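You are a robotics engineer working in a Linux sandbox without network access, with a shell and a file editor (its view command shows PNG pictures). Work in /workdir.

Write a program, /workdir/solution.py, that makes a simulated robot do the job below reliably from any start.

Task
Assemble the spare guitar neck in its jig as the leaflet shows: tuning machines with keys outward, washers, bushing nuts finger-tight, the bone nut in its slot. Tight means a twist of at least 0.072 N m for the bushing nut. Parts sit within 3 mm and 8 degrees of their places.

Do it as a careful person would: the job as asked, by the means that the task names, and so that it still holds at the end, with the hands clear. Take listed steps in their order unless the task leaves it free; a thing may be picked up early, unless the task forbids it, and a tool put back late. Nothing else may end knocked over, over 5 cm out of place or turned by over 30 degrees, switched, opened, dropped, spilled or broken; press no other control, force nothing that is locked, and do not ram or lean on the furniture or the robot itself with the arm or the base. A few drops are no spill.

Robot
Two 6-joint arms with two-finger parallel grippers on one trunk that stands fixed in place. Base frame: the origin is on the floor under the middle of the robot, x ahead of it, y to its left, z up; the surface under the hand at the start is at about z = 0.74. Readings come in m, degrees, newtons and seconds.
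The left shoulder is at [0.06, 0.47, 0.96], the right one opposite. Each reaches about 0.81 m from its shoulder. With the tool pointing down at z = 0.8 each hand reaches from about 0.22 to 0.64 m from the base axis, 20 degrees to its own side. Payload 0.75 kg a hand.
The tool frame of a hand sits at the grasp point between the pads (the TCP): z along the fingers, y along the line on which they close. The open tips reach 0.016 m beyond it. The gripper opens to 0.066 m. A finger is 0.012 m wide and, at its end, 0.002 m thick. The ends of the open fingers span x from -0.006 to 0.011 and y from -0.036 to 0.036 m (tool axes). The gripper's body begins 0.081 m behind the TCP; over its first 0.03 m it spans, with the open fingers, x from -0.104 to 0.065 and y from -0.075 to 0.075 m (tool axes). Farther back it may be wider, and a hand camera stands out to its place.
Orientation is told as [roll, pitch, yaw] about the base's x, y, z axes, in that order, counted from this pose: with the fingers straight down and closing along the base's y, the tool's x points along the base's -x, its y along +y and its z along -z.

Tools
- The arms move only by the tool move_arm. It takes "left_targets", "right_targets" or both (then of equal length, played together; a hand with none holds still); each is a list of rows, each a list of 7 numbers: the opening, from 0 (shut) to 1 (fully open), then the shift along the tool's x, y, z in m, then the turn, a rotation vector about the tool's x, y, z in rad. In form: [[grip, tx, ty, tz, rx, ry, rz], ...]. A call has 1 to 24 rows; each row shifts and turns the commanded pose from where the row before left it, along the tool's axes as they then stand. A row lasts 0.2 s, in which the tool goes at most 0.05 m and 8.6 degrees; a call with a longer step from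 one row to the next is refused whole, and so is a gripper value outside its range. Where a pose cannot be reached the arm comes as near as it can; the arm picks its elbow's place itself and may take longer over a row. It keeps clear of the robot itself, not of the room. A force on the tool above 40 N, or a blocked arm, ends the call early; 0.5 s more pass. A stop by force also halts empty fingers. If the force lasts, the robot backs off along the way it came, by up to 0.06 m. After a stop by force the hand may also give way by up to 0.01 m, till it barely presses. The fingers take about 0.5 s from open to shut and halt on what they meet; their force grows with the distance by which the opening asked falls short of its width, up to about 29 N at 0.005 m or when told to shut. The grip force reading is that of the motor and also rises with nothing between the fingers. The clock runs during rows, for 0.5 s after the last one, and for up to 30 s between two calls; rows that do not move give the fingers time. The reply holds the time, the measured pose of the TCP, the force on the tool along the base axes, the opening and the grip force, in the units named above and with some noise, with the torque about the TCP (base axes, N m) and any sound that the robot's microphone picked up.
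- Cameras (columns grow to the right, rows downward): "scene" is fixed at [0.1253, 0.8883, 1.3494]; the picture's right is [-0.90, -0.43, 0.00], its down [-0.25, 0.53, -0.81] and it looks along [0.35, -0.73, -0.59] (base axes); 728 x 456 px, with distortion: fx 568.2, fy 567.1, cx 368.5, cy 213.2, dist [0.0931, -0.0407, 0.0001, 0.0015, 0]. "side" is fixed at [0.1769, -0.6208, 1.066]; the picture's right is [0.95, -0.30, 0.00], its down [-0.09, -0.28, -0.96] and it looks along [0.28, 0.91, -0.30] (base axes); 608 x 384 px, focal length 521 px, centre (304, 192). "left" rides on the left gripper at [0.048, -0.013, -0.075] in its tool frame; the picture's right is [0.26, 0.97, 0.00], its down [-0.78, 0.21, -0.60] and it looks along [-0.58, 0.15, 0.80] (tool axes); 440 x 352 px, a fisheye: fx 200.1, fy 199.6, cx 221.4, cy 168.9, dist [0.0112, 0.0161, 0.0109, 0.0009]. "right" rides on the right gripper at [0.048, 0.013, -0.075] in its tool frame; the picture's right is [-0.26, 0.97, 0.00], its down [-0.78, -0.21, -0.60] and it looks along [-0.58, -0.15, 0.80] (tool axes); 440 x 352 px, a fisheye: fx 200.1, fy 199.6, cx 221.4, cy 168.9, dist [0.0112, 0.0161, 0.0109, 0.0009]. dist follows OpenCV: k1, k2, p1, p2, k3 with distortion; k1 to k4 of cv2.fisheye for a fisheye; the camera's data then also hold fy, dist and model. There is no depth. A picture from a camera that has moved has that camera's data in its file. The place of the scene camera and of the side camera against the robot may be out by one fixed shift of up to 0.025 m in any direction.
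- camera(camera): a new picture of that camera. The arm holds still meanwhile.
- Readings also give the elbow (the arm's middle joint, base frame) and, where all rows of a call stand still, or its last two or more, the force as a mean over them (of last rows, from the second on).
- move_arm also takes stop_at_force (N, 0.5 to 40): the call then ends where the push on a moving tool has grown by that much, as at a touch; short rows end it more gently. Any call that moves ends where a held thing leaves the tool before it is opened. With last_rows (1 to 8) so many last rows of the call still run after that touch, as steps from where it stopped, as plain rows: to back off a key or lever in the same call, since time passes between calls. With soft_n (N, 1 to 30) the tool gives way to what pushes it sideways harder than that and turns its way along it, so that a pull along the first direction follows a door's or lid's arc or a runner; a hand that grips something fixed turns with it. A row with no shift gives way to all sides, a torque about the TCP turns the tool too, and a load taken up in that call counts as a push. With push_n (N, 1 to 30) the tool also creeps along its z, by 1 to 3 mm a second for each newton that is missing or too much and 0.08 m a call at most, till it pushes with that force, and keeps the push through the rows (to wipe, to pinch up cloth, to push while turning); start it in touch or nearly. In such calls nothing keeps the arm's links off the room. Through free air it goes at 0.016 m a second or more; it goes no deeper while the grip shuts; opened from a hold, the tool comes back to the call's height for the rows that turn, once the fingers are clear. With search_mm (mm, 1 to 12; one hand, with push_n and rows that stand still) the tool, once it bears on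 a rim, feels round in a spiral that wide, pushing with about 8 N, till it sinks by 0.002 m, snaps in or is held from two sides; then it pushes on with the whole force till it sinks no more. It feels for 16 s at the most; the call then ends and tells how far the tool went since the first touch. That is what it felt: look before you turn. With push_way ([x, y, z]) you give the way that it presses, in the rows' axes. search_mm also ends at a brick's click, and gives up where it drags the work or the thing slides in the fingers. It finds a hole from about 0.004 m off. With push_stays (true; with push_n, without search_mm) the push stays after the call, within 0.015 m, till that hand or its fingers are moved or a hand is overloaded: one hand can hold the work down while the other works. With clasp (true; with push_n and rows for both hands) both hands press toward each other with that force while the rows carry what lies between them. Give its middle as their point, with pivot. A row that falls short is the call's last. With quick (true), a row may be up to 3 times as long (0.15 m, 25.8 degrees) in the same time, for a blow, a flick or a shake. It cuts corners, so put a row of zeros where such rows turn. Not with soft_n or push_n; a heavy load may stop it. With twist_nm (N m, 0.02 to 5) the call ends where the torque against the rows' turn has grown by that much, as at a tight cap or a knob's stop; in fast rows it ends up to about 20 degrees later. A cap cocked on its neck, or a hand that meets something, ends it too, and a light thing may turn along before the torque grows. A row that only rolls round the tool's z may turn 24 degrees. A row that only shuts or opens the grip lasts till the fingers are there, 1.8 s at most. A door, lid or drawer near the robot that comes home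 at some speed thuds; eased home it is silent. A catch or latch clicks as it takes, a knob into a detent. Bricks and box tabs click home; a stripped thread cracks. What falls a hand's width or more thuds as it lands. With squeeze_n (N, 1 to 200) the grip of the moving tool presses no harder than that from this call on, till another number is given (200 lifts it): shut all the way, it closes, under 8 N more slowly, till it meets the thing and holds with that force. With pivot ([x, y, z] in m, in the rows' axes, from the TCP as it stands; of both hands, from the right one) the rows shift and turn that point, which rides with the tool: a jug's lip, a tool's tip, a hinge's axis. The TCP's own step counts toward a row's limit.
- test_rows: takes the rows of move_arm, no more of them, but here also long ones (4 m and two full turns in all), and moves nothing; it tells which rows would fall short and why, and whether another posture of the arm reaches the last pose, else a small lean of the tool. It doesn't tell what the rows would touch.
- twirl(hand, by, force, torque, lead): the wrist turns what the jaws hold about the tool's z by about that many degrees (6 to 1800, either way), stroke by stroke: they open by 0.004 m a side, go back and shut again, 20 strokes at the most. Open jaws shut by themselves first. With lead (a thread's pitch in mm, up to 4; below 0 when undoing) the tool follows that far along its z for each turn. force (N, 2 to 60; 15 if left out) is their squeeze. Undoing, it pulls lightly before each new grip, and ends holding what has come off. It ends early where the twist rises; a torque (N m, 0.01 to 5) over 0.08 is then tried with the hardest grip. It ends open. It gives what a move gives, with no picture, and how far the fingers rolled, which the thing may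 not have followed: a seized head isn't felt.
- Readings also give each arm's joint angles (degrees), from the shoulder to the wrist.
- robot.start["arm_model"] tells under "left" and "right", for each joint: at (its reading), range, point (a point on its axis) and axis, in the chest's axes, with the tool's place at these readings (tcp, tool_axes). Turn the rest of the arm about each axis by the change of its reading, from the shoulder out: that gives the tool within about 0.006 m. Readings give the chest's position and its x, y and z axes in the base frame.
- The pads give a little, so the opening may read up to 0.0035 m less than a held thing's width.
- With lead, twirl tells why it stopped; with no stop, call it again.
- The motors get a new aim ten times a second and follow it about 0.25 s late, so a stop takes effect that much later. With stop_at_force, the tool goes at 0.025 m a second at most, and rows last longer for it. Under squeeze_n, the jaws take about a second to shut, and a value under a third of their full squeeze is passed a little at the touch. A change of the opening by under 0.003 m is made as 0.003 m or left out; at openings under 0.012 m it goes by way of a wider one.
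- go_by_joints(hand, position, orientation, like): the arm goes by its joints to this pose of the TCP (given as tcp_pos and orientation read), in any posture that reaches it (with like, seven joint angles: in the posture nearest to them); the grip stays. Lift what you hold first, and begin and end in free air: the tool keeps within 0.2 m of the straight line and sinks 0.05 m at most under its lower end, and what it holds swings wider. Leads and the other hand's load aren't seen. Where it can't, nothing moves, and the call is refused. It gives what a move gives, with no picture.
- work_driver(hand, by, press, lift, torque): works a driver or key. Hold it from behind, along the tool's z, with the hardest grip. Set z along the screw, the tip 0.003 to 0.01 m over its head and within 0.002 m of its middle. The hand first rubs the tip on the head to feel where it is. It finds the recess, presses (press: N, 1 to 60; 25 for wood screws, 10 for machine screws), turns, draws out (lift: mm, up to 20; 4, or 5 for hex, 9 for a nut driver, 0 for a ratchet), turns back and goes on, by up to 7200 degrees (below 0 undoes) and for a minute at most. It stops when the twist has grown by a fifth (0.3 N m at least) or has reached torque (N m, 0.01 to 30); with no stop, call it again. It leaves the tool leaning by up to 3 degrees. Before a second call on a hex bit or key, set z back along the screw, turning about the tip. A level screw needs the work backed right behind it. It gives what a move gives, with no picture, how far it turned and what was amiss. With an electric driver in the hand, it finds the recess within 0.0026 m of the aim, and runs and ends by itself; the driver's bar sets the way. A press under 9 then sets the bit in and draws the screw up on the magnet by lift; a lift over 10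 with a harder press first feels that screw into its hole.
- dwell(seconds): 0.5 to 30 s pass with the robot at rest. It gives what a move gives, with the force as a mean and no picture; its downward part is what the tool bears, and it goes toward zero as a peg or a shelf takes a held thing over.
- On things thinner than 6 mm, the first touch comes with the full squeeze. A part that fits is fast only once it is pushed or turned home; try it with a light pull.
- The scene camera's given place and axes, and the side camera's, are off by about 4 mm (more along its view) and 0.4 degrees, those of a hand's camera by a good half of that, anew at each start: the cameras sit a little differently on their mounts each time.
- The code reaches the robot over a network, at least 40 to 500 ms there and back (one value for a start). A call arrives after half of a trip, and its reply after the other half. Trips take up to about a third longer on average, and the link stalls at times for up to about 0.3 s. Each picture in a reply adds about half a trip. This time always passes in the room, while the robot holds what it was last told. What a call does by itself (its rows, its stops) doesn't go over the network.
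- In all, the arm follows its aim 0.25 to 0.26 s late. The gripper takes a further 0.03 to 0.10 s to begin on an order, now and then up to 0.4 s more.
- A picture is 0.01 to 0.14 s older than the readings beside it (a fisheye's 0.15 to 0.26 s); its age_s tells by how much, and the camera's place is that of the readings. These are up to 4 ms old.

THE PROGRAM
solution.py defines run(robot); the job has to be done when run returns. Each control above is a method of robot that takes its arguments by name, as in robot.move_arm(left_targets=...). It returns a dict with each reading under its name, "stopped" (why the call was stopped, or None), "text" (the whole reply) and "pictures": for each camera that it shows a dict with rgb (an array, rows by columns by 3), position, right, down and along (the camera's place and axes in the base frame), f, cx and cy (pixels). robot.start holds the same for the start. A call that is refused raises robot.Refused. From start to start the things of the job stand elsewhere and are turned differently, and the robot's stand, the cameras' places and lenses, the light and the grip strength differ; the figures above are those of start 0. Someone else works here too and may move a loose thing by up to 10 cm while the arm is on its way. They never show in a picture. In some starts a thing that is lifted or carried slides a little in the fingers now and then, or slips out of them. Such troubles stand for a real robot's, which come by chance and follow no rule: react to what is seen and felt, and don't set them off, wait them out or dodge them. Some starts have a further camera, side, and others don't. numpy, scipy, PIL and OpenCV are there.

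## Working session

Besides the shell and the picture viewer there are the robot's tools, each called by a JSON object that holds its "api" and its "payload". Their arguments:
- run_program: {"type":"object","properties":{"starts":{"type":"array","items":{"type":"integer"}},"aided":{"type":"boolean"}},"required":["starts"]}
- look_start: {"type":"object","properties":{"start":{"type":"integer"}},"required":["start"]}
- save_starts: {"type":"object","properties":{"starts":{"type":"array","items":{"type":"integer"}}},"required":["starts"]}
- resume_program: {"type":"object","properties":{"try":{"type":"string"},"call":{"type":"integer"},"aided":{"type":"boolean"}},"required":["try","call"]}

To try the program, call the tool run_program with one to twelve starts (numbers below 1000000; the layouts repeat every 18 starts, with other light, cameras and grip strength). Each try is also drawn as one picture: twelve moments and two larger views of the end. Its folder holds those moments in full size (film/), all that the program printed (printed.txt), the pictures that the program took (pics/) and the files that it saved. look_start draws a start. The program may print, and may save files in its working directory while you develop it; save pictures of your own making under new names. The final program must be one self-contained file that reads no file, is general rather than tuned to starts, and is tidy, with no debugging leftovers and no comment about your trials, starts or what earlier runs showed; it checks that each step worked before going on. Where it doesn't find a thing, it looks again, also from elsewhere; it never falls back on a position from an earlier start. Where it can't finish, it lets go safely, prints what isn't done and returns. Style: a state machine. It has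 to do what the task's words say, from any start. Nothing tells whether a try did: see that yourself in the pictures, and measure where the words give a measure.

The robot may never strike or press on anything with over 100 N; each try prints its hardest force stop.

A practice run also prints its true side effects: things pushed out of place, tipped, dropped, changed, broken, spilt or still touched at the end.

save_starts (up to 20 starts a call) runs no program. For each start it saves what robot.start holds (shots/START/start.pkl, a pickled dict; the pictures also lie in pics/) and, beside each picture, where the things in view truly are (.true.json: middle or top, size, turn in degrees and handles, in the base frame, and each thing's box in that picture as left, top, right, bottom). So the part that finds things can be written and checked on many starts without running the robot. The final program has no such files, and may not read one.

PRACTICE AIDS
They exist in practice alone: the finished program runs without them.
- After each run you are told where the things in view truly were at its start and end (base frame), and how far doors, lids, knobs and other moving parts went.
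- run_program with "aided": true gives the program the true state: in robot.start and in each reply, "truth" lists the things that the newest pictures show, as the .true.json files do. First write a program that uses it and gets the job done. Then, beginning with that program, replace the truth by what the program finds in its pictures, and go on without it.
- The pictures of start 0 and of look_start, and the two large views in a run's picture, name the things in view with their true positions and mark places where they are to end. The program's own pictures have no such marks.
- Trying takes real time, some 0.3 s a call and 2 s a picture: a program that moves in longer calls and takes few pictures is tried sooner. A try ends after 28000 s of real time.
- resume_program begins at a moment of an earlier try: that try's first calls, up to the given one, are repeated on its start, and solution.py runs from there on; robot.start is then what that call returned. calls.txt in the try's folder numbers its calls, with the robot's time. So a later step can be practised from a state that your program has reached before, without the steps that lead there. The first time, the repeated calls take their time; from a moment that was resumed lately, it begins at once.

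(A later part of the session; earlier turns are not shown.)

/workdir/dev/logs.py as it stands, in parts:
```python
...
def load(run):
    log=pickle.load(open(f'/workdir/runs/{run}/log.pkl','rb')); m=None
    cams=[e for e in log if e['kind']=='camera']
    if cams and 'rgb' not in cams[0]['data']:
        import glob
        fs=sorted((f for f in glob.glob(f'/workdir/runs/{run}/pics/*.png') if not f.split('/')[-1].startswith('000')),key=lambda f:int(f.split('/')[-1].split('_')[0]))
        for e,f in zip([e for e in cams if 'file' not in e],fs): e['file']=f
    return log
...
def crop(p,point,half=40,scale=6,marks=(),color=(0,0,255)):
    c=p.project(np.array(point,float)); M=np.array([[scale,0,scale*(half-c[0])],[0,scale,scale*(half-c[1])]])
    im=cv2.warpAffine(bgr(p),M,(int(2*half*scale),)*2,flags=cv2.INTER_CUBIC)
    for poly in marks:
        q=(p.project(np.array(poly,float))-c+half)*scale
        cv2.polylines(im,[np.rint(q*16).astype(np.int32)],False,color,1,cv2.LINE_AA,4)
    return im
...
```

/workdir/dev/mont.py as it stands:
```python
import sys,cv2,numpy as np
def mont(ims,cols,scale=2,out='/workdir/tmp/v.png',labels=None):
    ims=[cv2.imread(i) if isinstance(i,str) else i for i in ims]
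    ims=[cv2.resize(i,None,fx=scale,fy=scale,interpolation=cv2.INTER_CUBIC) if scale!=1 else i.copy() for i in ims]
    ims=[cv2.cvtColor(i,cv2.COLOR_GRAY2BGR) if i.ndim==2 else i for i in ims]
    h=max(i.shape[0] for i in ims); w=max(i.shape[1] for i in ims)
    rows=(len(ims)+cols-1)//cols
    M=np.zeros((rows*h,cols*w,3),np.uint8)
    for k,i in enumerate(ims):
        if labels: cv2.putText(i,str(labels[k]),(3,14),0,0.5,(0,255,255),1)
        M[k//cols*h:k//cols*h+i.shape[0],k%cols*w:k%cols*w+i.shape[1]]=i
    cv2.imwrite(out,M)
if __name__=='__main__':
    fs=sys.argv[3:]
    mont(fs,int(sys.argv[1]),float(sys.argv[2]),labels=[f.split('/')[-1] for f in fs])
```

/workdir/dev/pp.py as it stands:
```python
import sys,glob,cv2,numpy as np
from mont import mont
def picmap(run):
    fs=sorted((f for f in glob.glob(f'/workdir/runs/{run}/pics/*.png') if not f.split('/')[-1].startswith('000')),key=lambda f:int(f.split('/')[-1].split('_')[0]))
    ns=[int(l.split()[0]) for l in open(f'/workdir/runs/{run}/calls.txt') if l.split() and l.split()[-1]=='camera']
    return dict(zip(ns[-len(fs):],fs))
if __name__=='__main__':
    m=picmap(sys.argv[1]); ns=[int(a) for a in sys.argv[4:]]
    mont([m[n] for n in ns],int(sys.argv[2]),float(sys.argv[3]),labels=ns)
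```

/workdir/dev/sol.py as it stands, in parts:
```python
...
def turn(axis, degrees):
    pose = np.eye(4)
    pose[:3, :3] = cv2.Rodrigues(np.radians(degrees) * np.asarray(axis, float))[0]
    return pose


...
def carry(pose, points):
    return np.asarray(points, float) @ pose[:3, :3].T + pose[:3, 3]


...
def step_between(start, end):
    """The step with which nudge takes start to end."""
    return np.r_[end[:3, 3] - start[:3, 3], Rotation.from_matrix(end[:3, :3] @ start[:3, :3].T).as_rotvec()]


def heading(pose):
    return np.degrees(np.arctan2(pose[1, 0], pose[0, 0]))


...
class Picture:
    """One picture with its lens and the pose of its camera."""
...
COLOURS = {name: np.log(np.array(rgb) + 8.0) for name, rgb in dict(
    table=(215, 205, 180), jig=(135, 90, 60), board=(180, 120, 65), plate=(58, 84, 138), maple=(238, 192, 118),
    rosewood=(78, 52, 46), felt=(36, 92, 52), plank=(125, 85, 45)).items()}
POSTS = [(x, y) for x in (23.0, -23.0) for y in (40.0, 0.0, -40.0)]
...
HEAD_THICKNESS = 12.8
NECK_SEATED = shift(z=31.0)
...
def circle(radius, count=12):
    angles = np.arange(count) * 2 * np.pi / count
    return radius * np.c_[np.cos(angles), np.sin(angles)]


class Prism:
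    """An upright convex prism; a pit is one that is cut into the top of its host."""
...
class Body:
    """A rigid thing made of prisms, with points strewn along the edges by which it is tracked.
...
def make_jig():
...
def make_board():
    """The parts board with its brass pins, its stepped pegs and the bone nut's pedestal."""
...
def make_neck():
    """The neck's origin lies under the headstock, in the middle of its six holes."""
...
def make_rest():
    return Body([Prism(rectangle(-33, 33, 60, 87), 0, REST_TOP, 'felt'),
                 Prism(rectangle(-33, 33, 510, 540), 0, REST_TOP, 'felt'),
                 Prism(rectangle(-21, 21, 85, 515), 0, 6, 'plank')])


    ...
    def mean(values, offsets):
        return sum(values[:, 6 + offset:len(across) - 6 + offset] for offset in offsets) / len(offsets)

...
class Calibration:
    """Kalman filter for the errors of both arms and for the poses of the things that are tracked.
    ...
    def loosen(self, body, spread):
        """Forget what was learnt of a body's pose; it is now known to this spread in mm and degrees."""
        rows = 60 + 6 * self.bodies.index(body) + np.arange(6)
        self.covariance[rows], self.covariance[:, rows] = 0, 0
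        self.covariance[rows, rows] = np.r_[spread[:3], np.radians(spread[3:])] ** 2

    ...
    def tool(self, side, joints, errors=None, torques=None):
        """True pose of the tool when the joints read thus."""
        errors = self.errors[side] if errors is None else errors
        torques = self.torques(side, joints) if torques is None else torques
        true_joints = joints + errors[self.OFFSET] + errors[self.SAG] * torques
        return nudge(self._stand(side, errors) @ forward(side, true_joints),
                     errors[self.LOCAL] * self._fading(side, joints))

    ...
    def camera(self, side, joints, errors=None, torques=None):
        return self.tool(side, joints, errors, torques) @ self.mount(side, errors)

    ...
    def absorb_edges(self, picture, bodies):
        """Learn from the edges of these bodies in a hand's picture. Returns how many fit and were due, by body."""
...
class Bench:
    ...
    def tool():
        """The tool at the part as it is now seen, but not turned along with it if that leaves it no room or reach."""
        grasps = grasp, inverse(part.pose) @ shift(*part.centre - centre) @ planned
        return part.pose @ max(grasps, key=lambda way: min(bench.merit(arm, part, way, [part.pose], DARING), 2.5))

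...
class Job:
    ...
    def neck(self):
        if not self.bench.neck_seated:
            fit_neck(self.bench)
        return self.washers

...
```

```bash
cd /workdir && cat > tmp/n7.py <<'E'
from logs import *
import copy,sys,sol
S=pickle.load(open('/workdir/tmp/sights_361.pkl','rb'))+pickle.load(open('/workdir/tmp/sights_371.pkl','rb'))
bodies=[make_jig(),make_board(),make_neck(),make_rest()]; neck=bodies[2]
def setup(s):
    c=Calibration.__new__(Calibration); c.__dict__.update(copy.deepcopy(s['cal'])); c.bodies=bodies
    for b,p in zip(bodies,s['poses']): b.pose=p.copy()
    P=[]
    for n,side,joints,opening,f,data,clear in s['pics'][:3]:
        p=Picture(dict(data,rgb=cv2.imread(f)[...,::-1])); p.side,p.joints,p.opening,p.n=side,joints,opening,n
        p.clear=np.unpackbits(clear)[:p.clear.size].reshape(p.clear.shape)>0; P.append(p)
    return c,P,[bodies[i] for i in s['located']]
last=[None]
_al=sol.align
def al(*a):
    r=_al(*a); last[0]=r; return r
sol.align=al
def rel(T): return np.r_[step_between(NECK_SEATED,T)[:3],np.degrees(step_between(NECK_SEATED,T)[3:])]
if __name__=='__main__':
  for s in S:
    if s['run'][-3:] not in ('373','376') or s['expected'][0,3]>60 or s['expected'][2,3]<55: continue
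    c,P,loc=setup(s); neck.pose=s['expected']; c.loosen(neck,np.array(s['spread']))
    print(s['run'][-3:],P[0].n,'exp',rel(neck.pose).round(1))
    for p in P:
        r=c.absorb_edges(p,loc); st=last[0][0]
        print('    ',p.side[0],'ok' if r else 'NO',np.array(last[0][2]).tolist(),'cam',st[:3].round(1),np.degrees(st[3:6]).round(1),'neck',rel(neck.pose).round(1))
E
dev/py tmp/n7.py
```

```text
373 495 exp [-1.3  1.1 39.8  1.6  0.3 -0. ]
     l ok [[29, 34], [17, 17], [61, 83], [0, 0]] cam [-0.3  0.1 -0. ] [0. 0. 0.] neck [-1.   2.1 38.8  1.8 -0.9 -0. ]
     r ok [[54, 135], [9, 9], [138, 157], [0, 0]] cam [-0.2  0.1 -0. ] [-0.1  0.1  0. ] neck [-0.6  0.2 38.9  1.7 -2.  -0. ]
     r ok [[9, 19], [22, 23], [58, 93], [0, 0]] cam [0.4 0.3 0.1] [0.  0.1 0. ] neck [-0.7 -0.1 39.1  1.7 -2.2 -0.1]
373 501 exp [-3.4  1.1 28.8  2.1  0.3 -0.3]
     l ok [[0, 5], [7, 7], [64, 78], [0, 0]] cam [ 0.  -0.1  0. ] [ 0.  0. -0.] neck [-3.2  1.  29.1  2.   0.3 -0.2]
     r ok [[5, 12], [21, 23], [53, 85], [0, 0]] cam [-0.2  0.  -0.1] [-0.  0. -0.] neck [-2.3  1.1 29.9  1.8  0.4 -0.1]
     r ok [[49, 119], [8, 8], [132, 164], [0, 0]] cam [ 0.  -0.1 -0. ] [ 0.1 -0.1 -0. ] neck [-2.1  0.8 30.3  1.8  0.4 -0. ]
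373 508 exp [ 0.3  1.1 42.6  1.4  0.3  0.1]
     l ok [[1, 7], [19, 19], [27, 79], [0, 0]] cam [-0.   0.2 -0. ] [ 0. -0. -0.] neck [-0.6  1.6 40.9  2.3  0.2 -0.1]
     r ok [[61, 144], [8, 8], [102, 160], [0, 0]] cam [-0.1 -0.3  0.1] [0.1 0.1 0. ] neck [-0.5  0.8 42.1  1.9 -0.1 -0.1]
     r NO [[9, 32], [22, 23], [10, 93], [0, 0]] cam [-0.1 -0.2  0.2] [0. 0. 0.] neck [-0.5  0.8 42.1  1.9 -0.1 -0.1]
373 565 exp [ 0.6  1.2 40.7  1.9  0.2  0.2]
     l ok [[0, 0], [23, 23], [45, 88], [0, 0]] cam [-0.   0.   0.1] [-0.  0. -0.] neck [ 0.5  1.6 40.3  2.5  0.1  0. ]
     r ok [[38, 149], [8, 8], [120, 157], [0, 0]] cam [-0.2 -0.3  0.3] [ 0.1  0.1 -0. ] neck [ 0.1  1.1 41.8  2.   0.6  0.1]
     r ok [[9, 35], [20, 22], [56, 86], [0, 0]] cam [ 0.3 -0.   0.3] [0.1 0.  0. ] neck [-0.   1.1 41.9  2.   0.6  0. ]
373 571 exp [-3.2 -0.8 33.1  1.7  0.3 -0.4]
     l ok [[0, 0], [19, 19], [80, 90], [0, 0]] cam [-0.   0.   0.1] [ 0.  0. -0.] neck [-3.  -0.7 32.5  1.3  0.3 -0.3]
     r ok [[6, 12], [22, 23], [51, 82], [0, 0]] cam [-0.1 -0.1 -0. ] [-0. -0. -0.] neck [-2.5 -0.7 32.8  1.3  0.5 -0.2]
     r NO [[51, 125], [9, 9], [9, 167], [0, 0]] cam [ 0.1 -0.1  0.3] [ 0. -0. -0.] neck [-2.5 -0.7 32.8  1.3  0.5 -0.2]
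373 577 exp [-3.3 -0.2 43.1  1.4  0.2 -0.3]
     l ok [[0, 0], [24, 24], [55, 99], [0, 0]] cam [-0.   0.1  0. ] [0. 0. 0.] neck [-3.8 -0.7 43.3  1.8  0.  -0.5]
     r ok [[72, 151], [9, 9], [119, 157], [0, 0]] cam [-0.1 -0.6  0.2] [0.1 0.1 0. ] neck [-3.6 -0.1 44.8  1.4  0.5 -0.4]
     r ok [[11, 34], [22, 23], [24, 101], [0, 0]] cam [ 0.1 -0.3  0. ] [ 0. -0.  0.] neck [-3.5  0.3 44.9  1.3  0.4 -0.4]
373 583 exp [ 0.   1.8 33.   1.8  0.1  0.1]
     l ok [[8, 13], [18, 18], [68, 84], [0, 0]] cam [ 0.1 -0.   0.1] [ 0. -0.  0.] neck [ 0.3  1.9 32.5  1.4  0.1  0.3]
     r ok [[7, 14], [21, 22], [48, 74], [0, 0]] cam [ 0.  0. -0.] [-0. -0. -0.] neck [ 0.6  1.1 32.6  1.4  0.   0.3]
     r NO [[55, 123], [9, 9], [9, 164], [0, 0]] cam [ 0.1 -0.   0.3] [ 0. -0.  0.] neck [ 0.6  1.1 32.6  1.4  0.   0.3]
376 512 exp [-2.6  1.1 38.5  2.   0.4 -0.1]
     l ok [[0, 0], [7, 7], [70, 83], [0, 0]] cam [ 0. -0.  0.] [-0. -0.  0.] neck [-2.6  1.2 38.5  2.   0.6 -0.1]
     r ok [[45, 131], [8, 9], [133, 155], [0, 0]] cam [-0.1  0.1 -0.3] [-0.1  0.  -0. ] neck [-2.1  0.9 39.2  1.9  0.7 -0. ]
     r ok [[3, 25], [22, 23], [56, 99], [0, 0]] cam [-0.  -0.1 -0.2] [ 0.1  0.1 -0. ] neck [-2.4  1.1 39.6  1.8  0.7 -0.1]
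376 519 exp [-3.3  1.3 29.9  1.8  0.4 -0.1]
     l ok [[0, 0], [0, 0], [87, 94], [0, 0]] cam [-0.  0.  0.] [-0.  0. -0.] neck [-3.3  1.1 29.8  1.8  0.4 -0.1]
     r ok [[7, 11], [23, 23], [57, 83], [0, 0]] cam [ 0.  -0.1  0.1] [-0. -0.  0.] neck [-3.2  1.  30.   1.8  0.7 -0.1]
     r ok [[43, 113], [7, 7], [113, 165], [0, 0]] cam [ 0.3 -0.1  0.2] [ 0.2  0.  -0.1] neck [-3.4  1.1 29.7  1.8  0.8 -0. ]
376 525 exp [-0.3 -0.  41.5  1.5  0.5  0.2]
     l ok [[0, 2], [9, 9], [45, 91], [0, 0]] cam [-0.   0.1 -0. ] [ 0. -0. -0.] neck [-0.6  0.  42.   2.2  0.6  0. ]
     r ok [[41, 148], [7, 8], [105, 153], [0, 0]] cam [ 0.  -0.3 -0.2] [ 0.1  0.1 -0. ] neck [ 0.1 -0.8 44.8  1.5 -0.   0.1]
     r NO [[5, 41], [23, 23], [20, 87], [0, 0]] cam [ 0.1 -0.5 -0.1] [0.1 0.1 0. ] neck [ 0.1 -0.8 44.8  1.5 -0.   0.1]
376 531 exp [ 1.1 -0.1 32.8  1.8  0.1  0.3]
     l ok [[9, 15], [0, 0], [26, 80], [0, 0]] cam [ 0.1 -0.  -0.1] [-0. -0.  0.] neck [ 1.2 -0.2 33.3  2.1  0.1  0.2]
     r ok [[10, 19], [22, 23], [35, 78], [0, 0]] cam [ 0.  -0.3  0.2] [0. 0. 0.] neck [ 1.5  1.  33.8  2.   0.3  0.2]
     r NO [[60, 124], [9, 9], [9, 157], [0, 0]] cam [-0.1 -0.   0.2] [-0.   0.   0.1] neck [ 1.5  1.  33.8  2.   0.3  0.2]
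376 635 exp [-1.2  1.2 39.5  1.7  0.7 -0. ]
     l ok [[0, 0], [7, 7], [80, 91], [0, 0]] cam [-0.  0. -0.] [ 0. -0. -0.] neck [-1.1  1.6 39.5  1.6  0.6 -0. ]
     r ok [[58, 135], [8, 8], [121, 153], [0, 0]] cam [-0.1  0.1 -0.3] [-0.1  0.  -0. ] neck [-1.1  1.9 40.1  1.6  0.9 -0. ]
     r ok [[5, 33], [22, 23], [47, 92], [0, 0]] cam [-0.   0.1 -0.3] [ 0.   0.1 -0. ] neck [-1.1  1.8 40.3  1.6  0.7 -0. ]
376 641 exp [ 1.7  1.  33.2  1.7  0.4  0.4]
     l ok [[8, 12], [0, 0], [69, 84], [0, 0]] cam [ 0.1 -0.  -0. ] [ 0. -0.  0.] neck [ 1.9  1.  33.   1.7  0.4  0.4]
     r ok [[16, 26], [23, 23], [59, 83], [0, 0]] cam [ 0.  -0.1  0.1] [-0. -0. -0.] neck [ 1.8  1.1 33.1  1.7  0.7  0.5]
     r NO [[60, 125], [8, 8], [6, 156], [0, 0]] cam [-0.  0.  0.] [0. 0. 0.] neck [ 1.8  1.1 33.1  1.7  0.7  0.5]
376 647 exp [-0.6  2.7 38.8  1.9  0.4  0.3]
     l ok [[1, 5], [6, 6], [79, 94], [0, 0]] cam [ 0.   0.1 -0. ] [ 0. -0. -0.] neck [-0.6  2.4 38.6  1.9  0.2  0.2]
     r ok [[64, 133], [9, 9], [125, 149], [0, 0]] cam [-0.1 -0.1 -0.1] [-0.   0.1  0. ] neck [-0.7  2.4 38.4  1.9  0.3  0.3]
     r ok [[6, 37], [22, 23], [55, 102], [0, 0]] cam [-0.2 -0.  -0.2] [0.1 0.1 0. ] neck [-0.9  2.5 38.9  1.8  0.2  0.2]
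376 654 exp [-1.8  0.5 34.8  1.7  0.2 -0.1]
     l ok [[0, 4], [0, 0], [73, 86], [0, 0]] cam [-0.  0.  0.] [-0.  0. -0.] neck [-1.7  0.4 34.6  1.8  0.1 -0.1]
     r ok [[3, 21], [22, 23], [62, 94], [0, 0]] cam [ 0.   0.1 -0.1] [-0.1 -0.1 -0.1] neck [-1.8 -0.  34.5  1.8  0.4 -0. ]
     r ok [[59, 121], [9, 9], [132, 163], [0, 0]] cam [0.1 0.1 0.2] [ 0.  0. -0.] neck [-1.8 -0.4 34.6  1.8  0.3 -0. ]
376 660 exp [-1.2 -0.1 41.2  1.7  0.1 -0.2]
     l ok [[0, 1], [8, 8], [36, 79], [0, 0]] cam [-0.   0.1 -0. ] [-0. -0. -0.] neck [-1.3 -0.  39.8  2.6  0.1 -0.3]
     r ok [[72, 141], [9, 9], [76, 159], [0, 0]] cam [-0.1 -0.3 -0.1] [ 0.   0.1 -0. ] neck [-1.   0.1 41.1  2.2 -0.1 -0.3]
     r NO [[10, 28], [23, 23], [13, 93], [0, 0]] cam [ 0.1 -0.   0.2] [ 0.1  0.  -0. ] neck [-1.   0.1 41.1  2.2 -0.1 -0.3]
376 666 exp [ 1.6  0.4 33.1  1.8 -0.   0.1]
     l ok [[21, 25], [0, 0], [78, 96], [0, 0]] cam [-0.4  0.   0.2] [0.  0.  0.1] neck [ 1.4  0.4 32.7  1.3 -0.   0.3]
     r ok [[14, 32], [24, 24], [61, 92], [0, 0]] cam [ 0.  -0.1  0. ] [ 0.  0. -0.] neck [ 1.5  0.9 33.2  1.2  0.2  0.3]
     r ok [[56, 119], [8, 8], [113, 161], [0, 0]] cam [ 0.1 -0.2  0.8] [ 0.1 -0.  -0. ] neck [ 1.3  1.9 31.3  1.5  0.2  0.3]
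376 672 exp [ 1.8  0.7 41.9  1.7 -0.   0.3]
     l ok [[7, 11], [9, 9], [34, 81], [0, 0]] cam [ 0.  0. -0.] [ 0. -0.  0.] neck [ 1.8  0.5 41.8  2.3 -0.5  0.1]
     r ok [[85, 155], [9, 9], [121, 155], [0, 0]] cam [-0.  -0.4 -0.2] [0.  0.1 0. ] neck [ 1.6 -0.3 44.1  1.7 -0.3  0.2]
     r ok [[3, 36], [20, 23], [42, 95], [0, 0]] cam [-0.5 -0.1 -0.7] [ 0.  0. -0.] neck [ 1.8  0.1 44.3  1.7 -0.2  0.2]
376 678 exp [ 0.7  0.3 36.   1.6 -0.4  0.1]
     l ok [[28, 33], [0, 0], [83, 98], [0, 0]] cam [ 0.3 -0.  -0. ] [-0.  -0.1 -0. ] neck [ 1.   0.4 34.9  1.3 -0.3  0.2]
     r ok [[3, 16], [22, 23], [51, 75], [0, 0]] cam [-0.  0.  0.] [ 0.  -0.  -0.1] neck [ 1.   0.1 34.8  1.3 -0.3  0.2]
     r ok [[55, 118], [8, 8], [146, 166], [0, 0]] cam [0.1 0.  0.7] [ 0.  0. -0.] neck [ 0.9  1.  33.1  1.5 -0.3  0.2]
```

```bash
cd /workdir && cat > tmp/n8.py <<'E'
from n7 import *
def go(c,P,loc): return [c.absorb_edges(p,loc).get(neck,(0,80)) for p in P]
def front(P): return sorted(P[1:],key=lambda p:-abs(heading(p.pose if False else c0.camera('right',p.joints))-h0))
def v0(s,c,P,loc):
    c.loosen(neck,np.array(s['spread'])); return go(c,P,loc)
def order(c,P):
    R=sorted(P[1:],key=lambda p:c.tool('right',p.joints)[1,3]); return R+[P[0]]
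def v1(s,c,P,loc):
    c.loosen(neck,np.array(s['spread'])); return go(c,order(c,P),loc)
def v2(s,c,P,loc):
    for p in P: c.loosen(neck,np.array(s['spread'])); c.absorb_edges(p,loc)
    c.loosen(neck,np.array(s['spread'])); return go(c,order(c,P),loc)
def v3(s,c,P,loc):
    c.loosen(neck,2*np.array(s['spread'])); go(c,order(c,P)[:2],loc)
    c.loosen(neck,np.array(s['spread'])); return go(c,order(c,P),loc)
def v4(s,c,P,loc):
    c.loosen(neck,np.maximum(s['spread'],[2,2,2.5,.6,.6,.4])); return go(c,order(c,P),loc)
V=[v0,v1,v2,v3,v4]
res=[]
half=int(sys.argv[1])
for s in S[half::2]:
    row=[]
    for v in V:
        c,P,loc=setup(s); neck.pose=s['expected']
        if neck not in loc: break
        f=np.array(v(s,c,P,loc),float); row.append(np.r_[f[:,0].sum()/f[:,1].sum(),(f[:,0]>np.maximum(15,.4*f[:,1])).sum(),rel(neck.pose)])
    else: res.append((s['run'],s['pics'][0][0],rel(s['expected']),np.array(row)))
pickle.dump(res,open('/workdir/tmp/res%d.pkl'%half,'wb'))
E
cat > tmp/n9.py <<'E'
import pickle,numpy as np
np.set_printoptions(precision=2,suppress=True,linewidth=200)
R=pickle.load(open('/workdir/tmp/res0.pkl','rb'))+pickle.load(open('/workdir/tmp/res1.pkl','rb'))
E=np.array([r[2] for r in R]); A=np.array([r[3] for r in R])
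for name,m in (('aside',E[:,0]>60),('high',(E[:,0]<60)&(E[:,2]>25)),('low',(E[:,0]<60)&(E[:,2]<=25))):
    print(name,m.sum(),'fit',A[m,:,0].mean(0),'min',A[m,:,0].min(0),'3 good',(A[m,:,1]==3).mean(0),'<2',(A[m,:,1]<2).sum(0))
    best=A[m][np.arange(m.sum()),A[m,:,0].argmax(1)]
    d=A[m,:,2:]-best[:,None,2:]
    print(' rms from best\n',np.sqrt((d**2).mean(0)))
    print(' expected-best mean',(E[m]-best[:,2:]).mean(0),'sd',(E[m]-best[:,2:]).std(0))
E
export OMP_NUM_THREADS=1; time (PYTHONPATH=tmp dev/py tmp/n8.py 0 & PYTHONPATH=tmp dev/py tmp/n8.py 1; wait); python3 tmp/n9.py
```

```text
Traceback (most recent call last):
  File "/workdir/tmp/n8.py", line 1, in <module>
    from n7 import *
Traceback (most recent call last):
  File "/workdir/tmp/n7.py", line 1, in <module>
    from logs import *
  File "/workdir/dev/logs.py", line 1, in <module>
    import pickle,sys,numpy as np,cv2
ModuleNotFoundError: No module named 'cv2'
  File "/workdir/tmp/n8.py", line 1, in <module>
    from n7 import *
  File "/workdir/tmp/n7.py", line 1, in <module>
    from logs import *
  File "/workdir/dev/logs.py", line 1, in <module>
    import pickle,sys,numpy as np,cv2
ModuleNotFoundError: No module named 'cv2'

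real	0m0.212s
user	0m0.334s
sys	0m0.058s
Traceback (most recent call last):
  File "/workdir/tmp/n9.py", line 3, in <module>
    R=pickle.load(open('/workdir/tmp/res0.pkl','rb'))+pickle.load(open('/workdir/tmp/res1.pkl','rb'))
                  ~~~~^^^^^^^^^^^^^^^^^^^^^^^^^^^^^^
FileNotFoundError: [Errno 2] No such file or directory: '/workdir/tmp/res0.pkl'
```

```bash
cd /workdir && export OMP_NUM_THREADS=1; time (dev/py tmp/n8.py 0 & dev/py tmp/n8.py 1; wait); dev/py tmp/n9.py
```

```text
aside 48 fit [0.64 0.67 0.67 0.67 0.68] min [0.37 0.26 0.32 0.39 0.4 ] 3 good [0.46 0.65 0.62 0.67 0.69] <2 [9 1 1 0 0]
 rms from best
 [[1.23 1.13 1.96 0.2  0.74 0.15]
 [0.67 0.64 1.08 0.18 0.57 0.11]
 [0.88 0.66 1.02 0.18 0.38 0.09]
 [1.26 0.84 0.95 0.2  0.65 0.26]
 [0.6  0.47 0.92 0.14 0.41 0.09]]
 expected-best mean [-0.07 -0.17 -0.83  0.16 -0.01  0.03] sd [1.52 1.07 2.72 0.32 0.63 0.22]
high 58 fit [0.64 0.65 0.65 0.65 0.65] min [0.26 0.29 0.22 0.22 0.2 ] 3 good [0.55 0.72 0.74 0.71 0.71] <2 [2 1 4 3 3]
 rms from best
 [[0.57 0.49 0.97 0.23 0.39 0.11]
 [0.64 0.7  1.47 0.24 0.27 0.12]
 [0.61 0.9  1.61 0.27 0.24 0.17]
 [0.62 0.88 1.53 0.29 0.17 0.15]
 [0.63 0.7  1.41 0.25 0.19 0.13]]
 expected-best mean [-0.17 -0.15  0.16  0.12  0.07 -0.08] sd [0.67 0.82 1.59 0.26 0.62 0.13]
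low 81 fit [0.74 0.77 0.78 0.78 0.76] min [0.15 0.23 0.19 0.19 0.29] 3 good [0.77 0.86 0.93 0.9  0.86] <2 [1 1 1 1 1]
 rms from best
 [[0.33 0.47 0.79 0.14 0.14 0.08]
 [0.26 0.3  0.63 0.11 0.12 0.05]
 [0.29 0.21 0.44 0.09 0.16 0.05]
 [0.33 0.42 0.55 0.1  0.15 0.09]
 [0.29 0.47 0.56 0.13 0.18 0.08]]
 expected-best mean [ 0.35  0.26 -3.6   0.8  -0.05  0.03] sd [1.06 0.93 4.13 0.86 0.26 0.11]
real	2m51.538s
user	5m21.000s
sys	0m8.282s
```

```bash
cd /workdir && cat > tmp/n10.py <<'E'
from n7 import *
ims=[]
for k,s in enumerate(S):
    if (s['run'][-3:],s['pics'][0][0]) not in (('376',654),('376',512),('373',501),('366',386),('376',485),('377',356)): continue
    c,P,loc=setup(s); neck.pose=s['expected']; c.loosen(neck,np.array(s['spread']))
    for p in P: c.absorb_edges(p,loc)
    print(s['run'],rel(neck.pose))
    for p in sorted(P[1:],key=lambda p:c.tool('right',p.joints)[1,3]):
        marks=[carry(neck.pose,np.c_[np.r_[circle(5,24),circle(5,24)[:1]]+post,np.full(25,HEAD_THICKNESS)]) for post in POSTS]
        h=neck.prisms[0]; marks+=[carry(neck.pose,np.concatenate([np.linspace(a,b,8) for a,b in zip(r,np.roll(r,-1,0))])) for r in (h.upper,h.lower)]
        ims.append(crop(p,carry(neck.pose,(0,-10,10)),110,3,marks)[100:500])
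ims=ims[:6]
cv2.imwrite('/workdir/tmp/v.png',np.vstack([np.hstack(ims[i:i+2]) for i in range(0,len(ims),2)]))
E
dev/py tmp/n10.py
```

```text
062_start366 [ 0.44  0.96  5.71  0.02  0.1  -0.26]
062_start373 [-2.12  0.78 30.34  1.76  0.44 -0.05]
062_start376 [-2.43  1.06 39.62  1.83  0.72 -0.06]
062_start376 [-1.81 -0.36 34.58  1.76  0.27 -0.05]
062_start377 [-2.1   1.84 32.32  1.86  0.39  0.18]
```

View /workdir/tmp/v.png

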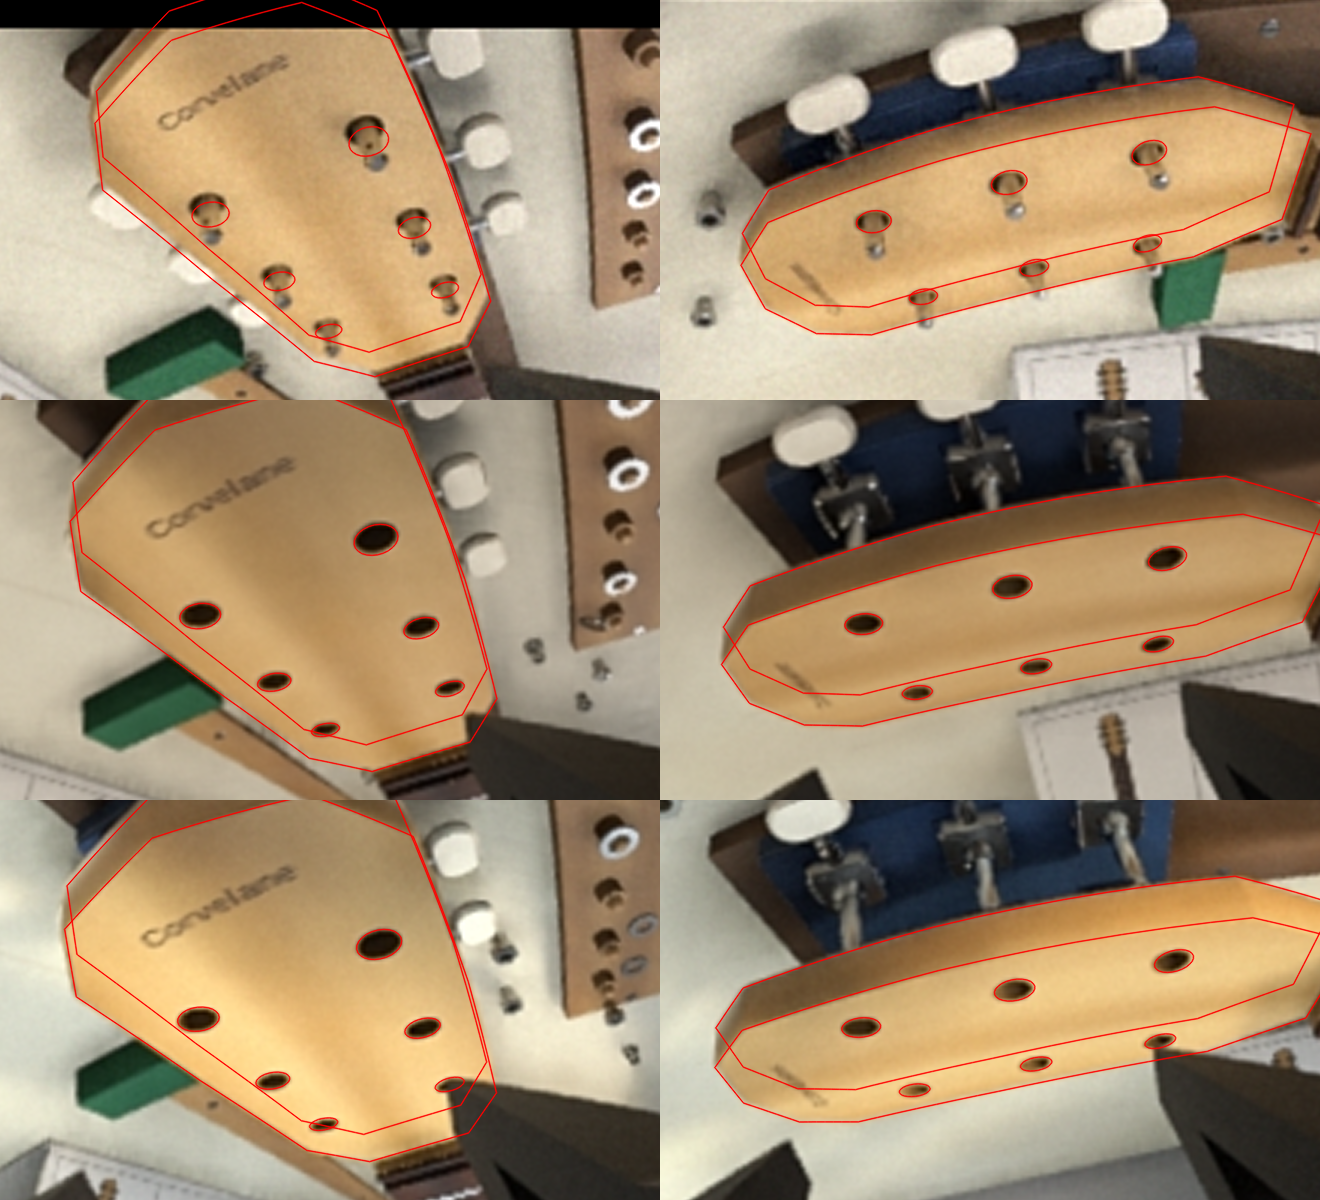

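```bash
cd /workdir && cat > tmp/n8.py <<'E'
from n7 import *
import n7
COLOURS['bore']=np.log(np.array((60,45,25))+8.0)
plain=make_neck(); head=plain.prisms[0]
holed=Body(plain.prisms+[Prism(circle(5.1)+post,HEAD_THICKNESS-0.01,HEAD_THICKNESS,'bore','t',head) for post in POSTS])
def use(b): neck.__dict__.update({k:v for k,v in b.__dict__.items() if k!='pose'})
def go(c,P,loc): return [c.absorb_edges(p,loc).get(neck,(0,80)) for p in P]
def order(c,P):
    R=sorted(P[1:],key=lambda p:c.tool('right',p.joints)[1,3]); return R+[P[0]]
def v0(s,c,P,loc):
    c.loosen(neck,np.array(s['spread'])); return go(c,P,loc)
def v1(s,c,P,loc):
    c.loosen(neck,np.array(s['spread'])); return go(c,order(c,P),loc)
def v2(s,c,P,loc):
    for p in P: c.loosen(neck,np.array(s['spread'])); c.absorb_edges(p,loc)
    c.loosen(neck,np.array(s['spread'])); return go(c,order(c,P),loc)
def v5(s,c,P,loc):
    for p in order(c,P)[:2]: c.loosen(neck,np.maximum(s['spread'],[2,2,2.5,.6,.6,.4])); c.absorb_edges(p,loc)
    c.loosen(neck,np.array([1.5,1.5,2,.5,.5,.3])); return go(c,order(c,P),loc)
def v4(s,c,P,loc):
    c.loosen(neck,np.maximum(s['spread'],[2,2,2.5,.6,.6,.4])); return go(c,order(c,P),loc)
V=[v0,v1,v2,v5,v4]; use(holed)
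res=[]
half=int(sys.argv[1])
for s in S[half::2]:
    row=[]
    if s['expected'][0,3]>60 or (s['expected'][2,3]<56 and s['pics'][0][0]%2): continue
    for v in V:
        c,P,loc=setup(s); neck.pose=s['expected']
        if neck not in loc: break
        f=np.array(v(s,c,P,loc),float); row.append(np.r_[f[:,0].sum()/f[:,1].sum(),(f[:,0]>np.maximum(15,.4*f[:,1])).sum(),rel(neck.pose)])
    else: res.append((s['run'],s['pics'][0][0],rel(s['expected']),np.array(row)))
pickle.dump(res,open('/workdir/tmp/res%d.pkl'%half,'wb'))
E
sed -i "s/('aside',E\[:,0\]>60),//" tmp/n9.py; export OMP_NUM_THREADS=1; time (dev/py tmp/n8.py 0 & dev/py tmp/n8.py 1; wait); dev/py tmp/n9.py
```

```text
high 58 fit [0.65 0.66 0.66 0.66 0.65] min [0.28 0.35 0.23 0.34 0.23] 3 good [0.59 0.69 0.74 0.67 0.66] <2 [2 1 3 2 3]
 rms from best
 [[0.42 0.37 1.06 0.22 0.26 0.09]
 [0.68 0.65 1.59 0.23 0.26 0.12]
 [0.69 0.78 1.67 0.25 0.21 0.21]
 [0.65 0.67 1.52 0.23 0.15 0.12]
 [0.7  0.67 1.63 0.26 0.2  0.12]]
 expected-best mean [-0.07 -0.06  0.21  0.1  -0.01 -0.07] sd [0.58 0.78 1.64 0.28 0.52 0.13]
low 47 fit [0.75 0.76 0.76 0.77 0.76] min [0.17 0.17 0.18 0.2  0.28] 3 good [0.83 0.85 0.85 0.87 0.85] <2 [1 2 2 2 1]
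 rms from best
 [[1.66 0.88 0.91 0.11 0.14 0.09]
 [1.64 0.81 0.91 0.08 0.16 0.06]
 [1.48 0.99 0.96 0.09 0.09 0.09]
 [0.23 0.14 0.61 0.05 0.11 0.08]
 [0.22 0.32 0.61 0.08 0.17 0.06]]
 expected-best mean [ 0.48  0.2  -2.55  0.61 -0.11  0.03] sd [1.35 1.05 3.59 0.74 0.28 0.11]
real	1m45.328s
user	3m15.114s
sys	0m4.468s
```

```bash
cd /workdir && cat > tmp/n11.py <<'E'
from n7 import *
COLOURS['bore']=np.log(np.array((60,45,25))+8.0)
plain=make_neck(); head=plain.prisms[0]
holed=Body(plain.prisms+[Prism(circle(5.1)+post,HEAD_THICKNESS-0.01,HEAD_THICKNESS,'bore','t',head) for post in POSTS])
neck.__dict__.update({k:v for k,v in holed.__dict__.items() if k!='pose'})
for s in S:
    if s['run'][-3:] not in ('376','365','364') or s['expected'][0,3]>60 or s['expected'][2,3]<55: continue
    print(s['run'][-3:],s['pics'][0][0],'exp',rel(s['expected']).round(1))
    for i in range(3):
        c,P,loc=setup(s); neck.pose=s['expected']; p=P[i]
        for _ in range(2): c.loosen(neck,np.array([2,2,3,.8,.8,.4])); r=c.absorb_edges(p,loc)
        print('     ',p.side[0],'%3.0f'%heading(c.tool(p.side,p.joints)@turn(Y,180)),r.get(neck,(0,1)),rel(neck.pose).round(1))
E
dev/py tmp/n11.py | sed 's/np.int64//g' | head -90
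```

```text
364 441 exp [-2.   1.  40.1  1.5  0.5 -0. ]
      l -90 ((59), (94)) [-2.3 -0.1 39.1  1.9  0.7 -0.1]
      r   0 ((157), (187)) [-2.5  1.2 39.8  1.4  1.2  0.6]
      r  75 ((80), (135)) [-2.8  0.7 41.   1.5  1.2  0.3]
364 448 exp [-2.2  1.  31.4  1.7  0.8  0.1]
      l -90 ((44), (84)) [-2.5  1.6 30.5  2.2  0.8 -0. ]
      r  75 ((73), (117)) [-1.8  1.  31.9  1.6  1.2  0.6]
      r   0 ((148), (198)) [-3.3  0.7 29.7  1.7  1.1  0.5]
364 454 exp [-4.3 -0.2 39.8  1.6  0.5 -0.3]
      l -90 ((54), (95)) [-5.  -1.3 40.4  1.3  0.8 -0.4]
      r   1 ((162), (191)) [-5.1 -1.7 41.9  1.   1.1  0.1]
      r  75 ((83), (133)) [-3.2 -3.1 45.4  0.8  0.9 -0. ]
364 460 exp [-2.1 -0.4 34.7  1.5  0.3 -0.1]
      l -90 ((50), (85)) [-2.5 -1.2 33.3  1.7  0.3 -0.2]
      r  75 ((80), (127)) [-1.9 -0.7 34.7  1.3  0.6  0.3]
      r   0 ((161), (200)) [-3.4 -0.5 32.4  1.5  0.7  0.3]
364 466 exp [-2.9  0.5 40.7  1.7  0.3 -0.1]
      l -90 ((71), (85)) [-3.3 -1.1 41.9  1.   0.1 -0.1]
      r   0 ((155), (192)) [-3.4  0.1 42.9  1.4  0.5  0.4]
      r  75 ((82), (128)) [-0.4 -0.5 46.   1.1  0.2  0.3]
364 472 exp [ 0.5  1.  34.8  1.6 -0.   0.1]
      l -90 ((66), (83)) [ 0.8 -0.4 34.   1.8 -0.1  0.1]
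      r  75 ((71), (114)) [ 1.4  0.2 34.5  2.1 -0.2  0.5]
      r   0 ((163), (193)) [ 1.2 -0.4 34.2  2.2 -0.2  0.5]
365 476 exp [-1.   1.3 39.7  1.8  0.4 -0.1]
      l -90 ((94), (107)) [-1.5  0.1 39.   1.7  1.  -0.1]
      r   0 ((145), (191)) [-1.2  1.6 40.4  1.6  1.   0.2]
      r  75 ((82), (137)) [-1.8  0.8 42.3  1.6  1.3  0.4]
365 483 exp [-1.7  1.3 32.   1.7  0.5 -0.1]
      l -90 ((96), (103)) [-1.7  0.3 31.5  1.7  1.1 -0.1]
      r  75 ((69), (108)) [-0.8  1.1 32.3  1.8  0.8 -0.2]
      r   0 ((133), (194)) [-3.   1.8 29.8  1.8  0.8  0.1]
365 489 exp [ 0.1  1.1 40.2  1.8  0.4  0.2]
      l -90 ((94), (103)) [-0.2  0.6 40.   1.8  0.6  0.1]
      r   0 ((145), (191)) [-0.3  0.9 40.8  1.7  0.3  0.3]
      r  75 ((78), (123)) [ 0.6 -1.  45.7  1.5  0.2  0.4]
365 495 exp [-0.6  1.  34.   1.7  0.3  0. ]
      l -90 ((96), (102)) [-0.3  0.3 33.5  1.8  0.6  0.1]
      r  75 ((81), (131)) [-1.9  1.1 36.3  1.9  1.1  0.8]
      r  -0 ((136), (199)) [-1.8  1.2 31.5  1.8  0.2  0.4]
365 501 exp [-1.3 -0.  42.3  1.6  0.3 -0.2]
      l -90 ((99), (110)) [-1.2 -1.2 42.2  1.6  0.4 -0.2]
      r  -0 ((140), (190)) [-0.9 -1.  42.9  1.5  0.2 -0.1]
      r  75 ((67), (122)) [ 0.5 -3.2 47.9  1.4 -0.   0.1]
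365 507 exp [ 1.2  0.8 33.7  1.9 -0.1  0.4]
      l -90 ((93), (98)) [ 1.   0.3 33.8  1.8  0.   0.3]
      r  75 ((75), (114)) [ 0.9 -0.2 35.2  1.8  0.5  0.8]
      r  -0 ((142), (195)) [ 1.1  1.7 32.   1.7 -0.8  0.7]
365 513 exp [-1.3 -1.4 45.9  1.5 -0.2 -0.3]
      l -91 ((95), (110)) [-1.8 -2.9 46.8  1.3  0.4 -0.4]
      r  -0 ((145), (179)) [-2.2 -2.  48.3  1.2  0.6 -0.2]
      r  75 ((77), (132)) [-0.6 -3.7 52.1  0.9  0.7 -0. ]
365 519 exp [-0.3 -0.7 37.   1.4  0.1  0.1]
      l -90 ((91), (103)) [-0.3 -1.4 36.4  1.5  0.2  0.1]
      r  75 ((84), (124)) [-0.4 -2.2 37.8  1.4  0.4  0.4]
      r  -0 ((160), (199)) [-2.2 -0.8 34.1  1.5  0.3  0.2]
376 512 exp [-2.6  1.1 38.5  2.   0.4 -0.1]
      l -90 ((70), (83)) [-2.6  1.2 38.5  2.   0.5 -0.1]
      r   0 ((155), (183)) [-2.1  0.7 39.   2.   0.7  0.3]
      r  75 ((73), (129)) [-2.9  0.3 41.3  1.8  1.   0.4]
376 519 exp [-3.3  1.3 29.9  1.8  0.4 -0.1]
      l -90 ((86), (93)) [-3.3  0.8 29.7  1.8  0.5 -0.1]
      r  75 ((73), (119)) [-3.2  0.8 30.2  1.8  0.9  0.1]
      r  -0 ((148), (200)) [-4.1  1.3 29.5  1.6  0.9  0.2]
376 525 exp [-0.3 -0.  41.5  1.5  0.5  0.2]
      l -90 ((42), (90)) [-0.6  0.4 42.2  2.2  0.4 -0. ]
      r  -0 ((147), (185)) [-0.4 -0.6 44.5  1.   0.4  0.5]
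      r  75 ((58), (119)) [ 0.8 -1.3 48.5  0.8  0.1  0.5]
376 531 exp [ 1.1 -0.1 32.8  1.8  0.1  0.3]
      l -90 ((24), (75)) [ 1.4 -0.1 33.   2.3  0.3  0.2]
      r  75 ((71), (109)) [ 0.8  0.5 33.3  1.2  0.6  0.9]
      r   0 ((170), (195)) [-0.   1.4 30.4  1.4  0.6  0.8]
376 635 exp [-1.2  1.2 39.5  1.7  0.7 -0. ]
      l -90 ((80), (92)) [-1.2  1.9 39.6  1.6  0.6 -0. ]
      r   0 ((161), (191)) [-1.2  1.6 39.9  1.8  0.8  0.3]
      r  75 ((80), (131)) [-1.6  0.7 42.2  1.7  1.1  0.4]
376 641 exp [ 1.7  1.  33.2  1.7  0.4  0.4]
      l -90 ((69), (84)) [ 2.2  0.7 32.7  1.7  0.3  0.5]
      r  75 ((77), (117)) [ 1.6  1.1 33.2  1.8  0.9  0.8]
      r   0 ((169), (196)) [ 0.6  1.3 29.9  1.9  0.7  0.8]
376 647 exp [-0.6  2.7 38.8  1.9  0.4  0.3]
      l -90 ((81), (96)) [-0.5  2.2 38.5  1.9  0.3  0.2]
      r   0 ((159), (185)) [-0.8  2.3 38.4  2.   0.3  0.6]
      r  75 ((81), (131)) [-1.4  1.5 41.   1.9  0.7  0.6]
376 654 exp [-1.8  0.5 34.8  1.7  0.2 -0.1]
      l -90 ((75), (90)) [-1.6 -0.  34.4  1.8  0.1 -0. ]
      r  75 ((82), (126)) [-1.9 -0.2 34.4  1.8  0.7  0.3]
      r  -0 ((160), (198)) [-1.5 -0.7 34.4  1.9  0.1  0.1]
376 660 exp [-1.2 -0.1 41.2  1.7  0.1 -0.2]
      l -91 ((43), (62)) [-1.1 -0.1 41.   1.7  0.  -0.2]
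```

```bash
cd /workdir && cat > tmp/n12.py <<'E'
from logs import *
for run,lo,hi in (('062_start365',474,526),('062_start376',510,541)):
    log=load(run); print(run)
    for e in log:
        if lo<=e.get('n',0)<=hi and e['kind']!='camera':
            r=e['reply']; print(e['n'],e['side'][0],'t=%.1f'%e['clock'],np.array(r['left_tcp_pos'])*1000,r['left_orientation'],r['left_gripper_width'],r['left_ft_force'])
E
dev/py tmp/n12.py
```

```text
062_start365
475 l t=799.7 [418.  145.2 836.9] [-3.3, -8.2, -92.8] 0.0449 [10.3, -7.6, -9.1]
478 r t=801.0 [417.8 145.3 837. ] [-3.3, -8.2, -92.8] 0.0449 [9.3, -6.5, -8.3]Traceback (most recent call last):
  File "/workdir/tmp/n12.py", line 6, in <module>
    r=e['reply']; print(e['n'],e['side'][0],'t=%.1f'%e['clock'],np.array(r['left_tcp_pos'])*1000,r['left_orientation'],r['left_gripper_width'],r['left_ft_force'])
                               ~^^^^^^^^
KeyError: 'side'
```

```bash
cd /workdir && sed -i "s/e\['side'\]\[0\]/(e.get('side') or 'r')[0]/" tmp/n12.py && dev/py tmp/n12.py
```

```text
062_start365
475 l t=799.7 [418.  145.2 836.9] [-3.3, -8.2, -92.8] 0.0449 [10.3, -7.6, -9.1]
478 r t=801.0 [417.8 145.3 837. ] [-3.3, -8.2, -92.8] 0.0449 [9.3, -6.5, -8.3]
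479 r t=806.5 [417.2 145.1 837.6] [-3.2, -8.2, -92.8] 0.0449 [8.3, -5.0, -8.2]
480 r t=808.9 [417.1 145.1 837.9] [-3.2, -8.2, -92.8] 0.0449 [7.3, -5.4, -8.7]
482 l t=810.9 [417.5 144.8 829.1] [-2.9, -8.0, -92.9] 0.0449 [-0.1, -0.3, -1.5]
485 r t=816.8 [416.7 145.3 827.7] [-3.1, -7.9, -92.9] 0.0449 [-1.0, 0.8, -1.7]
486 r t=819.2 [416.5 145.3 827.3] [-3.1, -7.8, -92.9] 0.0449 [-1.7, 1.9, -2.7]
488 l t=821.0 [418.1 144.8 837.7] [-2.5, -7.8, -92.8] 0.0449 [1.6, -0.6, -11.1]
491 r t=827.1 [419.2 143.3 840.2] [-2.2, -8.0, -92.9] 0.0449 [1.6, -0.7, -10.3]
492 r t=829.5 [419.3 143.2 840.9] [-2.1, -8.1, -93.0] 0.0449 [3.0, -2.4, -9.8]
494 l t=831.5 [418.  144.5 831.2] [-2.5, -7.7, -92.8] 0.0449 [0.6, 0.0, -1.3]
497 r t=837.5 [417.  144.9 829.6] [-2.7, -7.6, -92.8] 0.0449 [0.6, 0.8, -2.9]
498 r t=840.0 [416.7 144.9 829.1] [-2.7, -7.6, -92.8] 0.0449 [0.6, 0.6, -2.9]
500 l t=841.8 [418.6 142.7 839.1] [-2.4, -7.7, -93.1] 0.0449 [0.9, 0.4, -11.0]
503 r t=847.9 [419.7 141.4 841.5] [-2.1, -7.9, -93.2] 0.0449 [1.1, 0.4, -10.0]
504 r t=850.2 [420.  141.2 842.1] [-2.0, -7.9, -93.2] 0.0449 [1.4, -1.3, -9.2]
506 l t=852.2 [418.2 144.2 831.6] [-2.2, -7.3, -92.6] 0.0449 [1.4, -1.8, -1.3]
509 r t=858.2 [417.7 145.2 830.2] [-2.4, -7.2, -92.5] 0.0449 [-0.8, 0.2, -2.9]
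510 r t=860.6 [417.6 145.4 829.8] [-2.5, -7.2, -92.5] 0.0449 [-1.3, 1.5, -2.1]
512 l t=862.4 [419.  141.4 842.6] [-2.7, -7.9, -93.3] 0.0449 [4.8, -3.9, -9.8]
515 r t=868.3 [419.7 141.4 844.2] [-2.5, -8.0, -93.3] 0.0449 [4.8, -4.0, -8.7]
516 r t=870.7 [419.8 141.3 844.6] [-2.5, -8.1, -93.3] 0.0449 [3.3, -4.6, -8.7]
518 l t=872.9 [418.3 142.4 832.8] [-2.1, -7.5, -92.9] 0.0449 [1.7, -0.8, -1.1]
521 r t=874.2 [418.1 142.5 832.5] [-2.2, -7.5, -92.9] 0.0449 [-0.1, -0.1, -1.9]
522 r t=879.6 [417.1 142.9 831. ] [-2.3, -7.4, -92.9] 0.0449 [1.2, -0.8, -1.9]
523 r t=882.2 [416.8 143.1 830.5] [-2.4, -7.3, -92.9] 0.0449 [-0.1, -0.3, -2.5]
525 l t=884.9 [418.4 144.8 815.4] [-2.1, -7.0, -93.1] 0.0449 [0.8, -1.4, -1.4]
062_start376
511 l t=841.1 [463.8 132.9 839.7] [1.2, -13.8, -90.0] 0.045 [11.3, -8.0, -9.2]
514 r t=842.4 [463.7 132.9 839.9] [1.2, -13.8, -90.0] 0.045 [10.2, -7.2, -9.0]
515 r t=847.8 [463.5 132.9 840.6] [1.3, -13.8, -90.0] 0.045 [9.2, -5.6, -9.7]
516 r t=850.0 [463.4 132.9 840.9] [1.3, -13.9, -90.0] 0.045 [7.3, -4.8, -8.1]
518 l t=852.0 [463.2 133.2 829.9] [1.5, -13.8, -90.1] 0.045 [-0.8, 1.0, -1.7]
521 r t=857.9 [462.9 133.5 828.6] [1.3, -13.7, -90.1] 0.045 [-2.0, 1.3, -1.8]
522 r t=860.0 [462.8 133.6 828.2] [1.3, -13.7, -90.1] 0.045 [-1.7, 0.3, -2.2]
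524 l t=862.0 [464.8 132.2 840.6] [1.8, -14.1, -89.9] 0.045 [3.8, -2.9, -11.7]
527 r t=868.0 [465.5 131.4 842.9] [2.1, -14.2, -90.0] 0.045 [3.5, -3.2, -9.8]
528 r t=870.2 [465.6 131.3 843.5] [2.1, -14.3, -90.0] 0.045 [4.8, -1.9, -9.5]
530 l t=872.3 [465.3 132.8 829.9] [1.7, -13.8, -89.7] 0.045 [0.0, -0.2, -1.8]
533 r t=878.2 [464.8 133.6 828.1] [1.5, -13.7, -89.6] 0.045 [-1.0, 0.3, -1.6]
534 r t=880.4 [464.6 133.8 827.6] [1.5, -13.6, -89.6] 0.045 [-1.2, 0.4, -2.7]
538 r t=886.5 [464.2 134.3 826.8] [1.3, -13.6, -89.5] 0.045 [-1.1, 0.6, -3.3]
539 r t=888.7 [464.1 134.4 826.5] [1.3, -13.5, -89.5] 0.045 [-1.6, 0.2, -3.8]
541 l t=889.9 [464.1 134.5 826.3] [1.3, -13.5, -89.5] 0.045 [-1.4, 0.6, -3.0]
```

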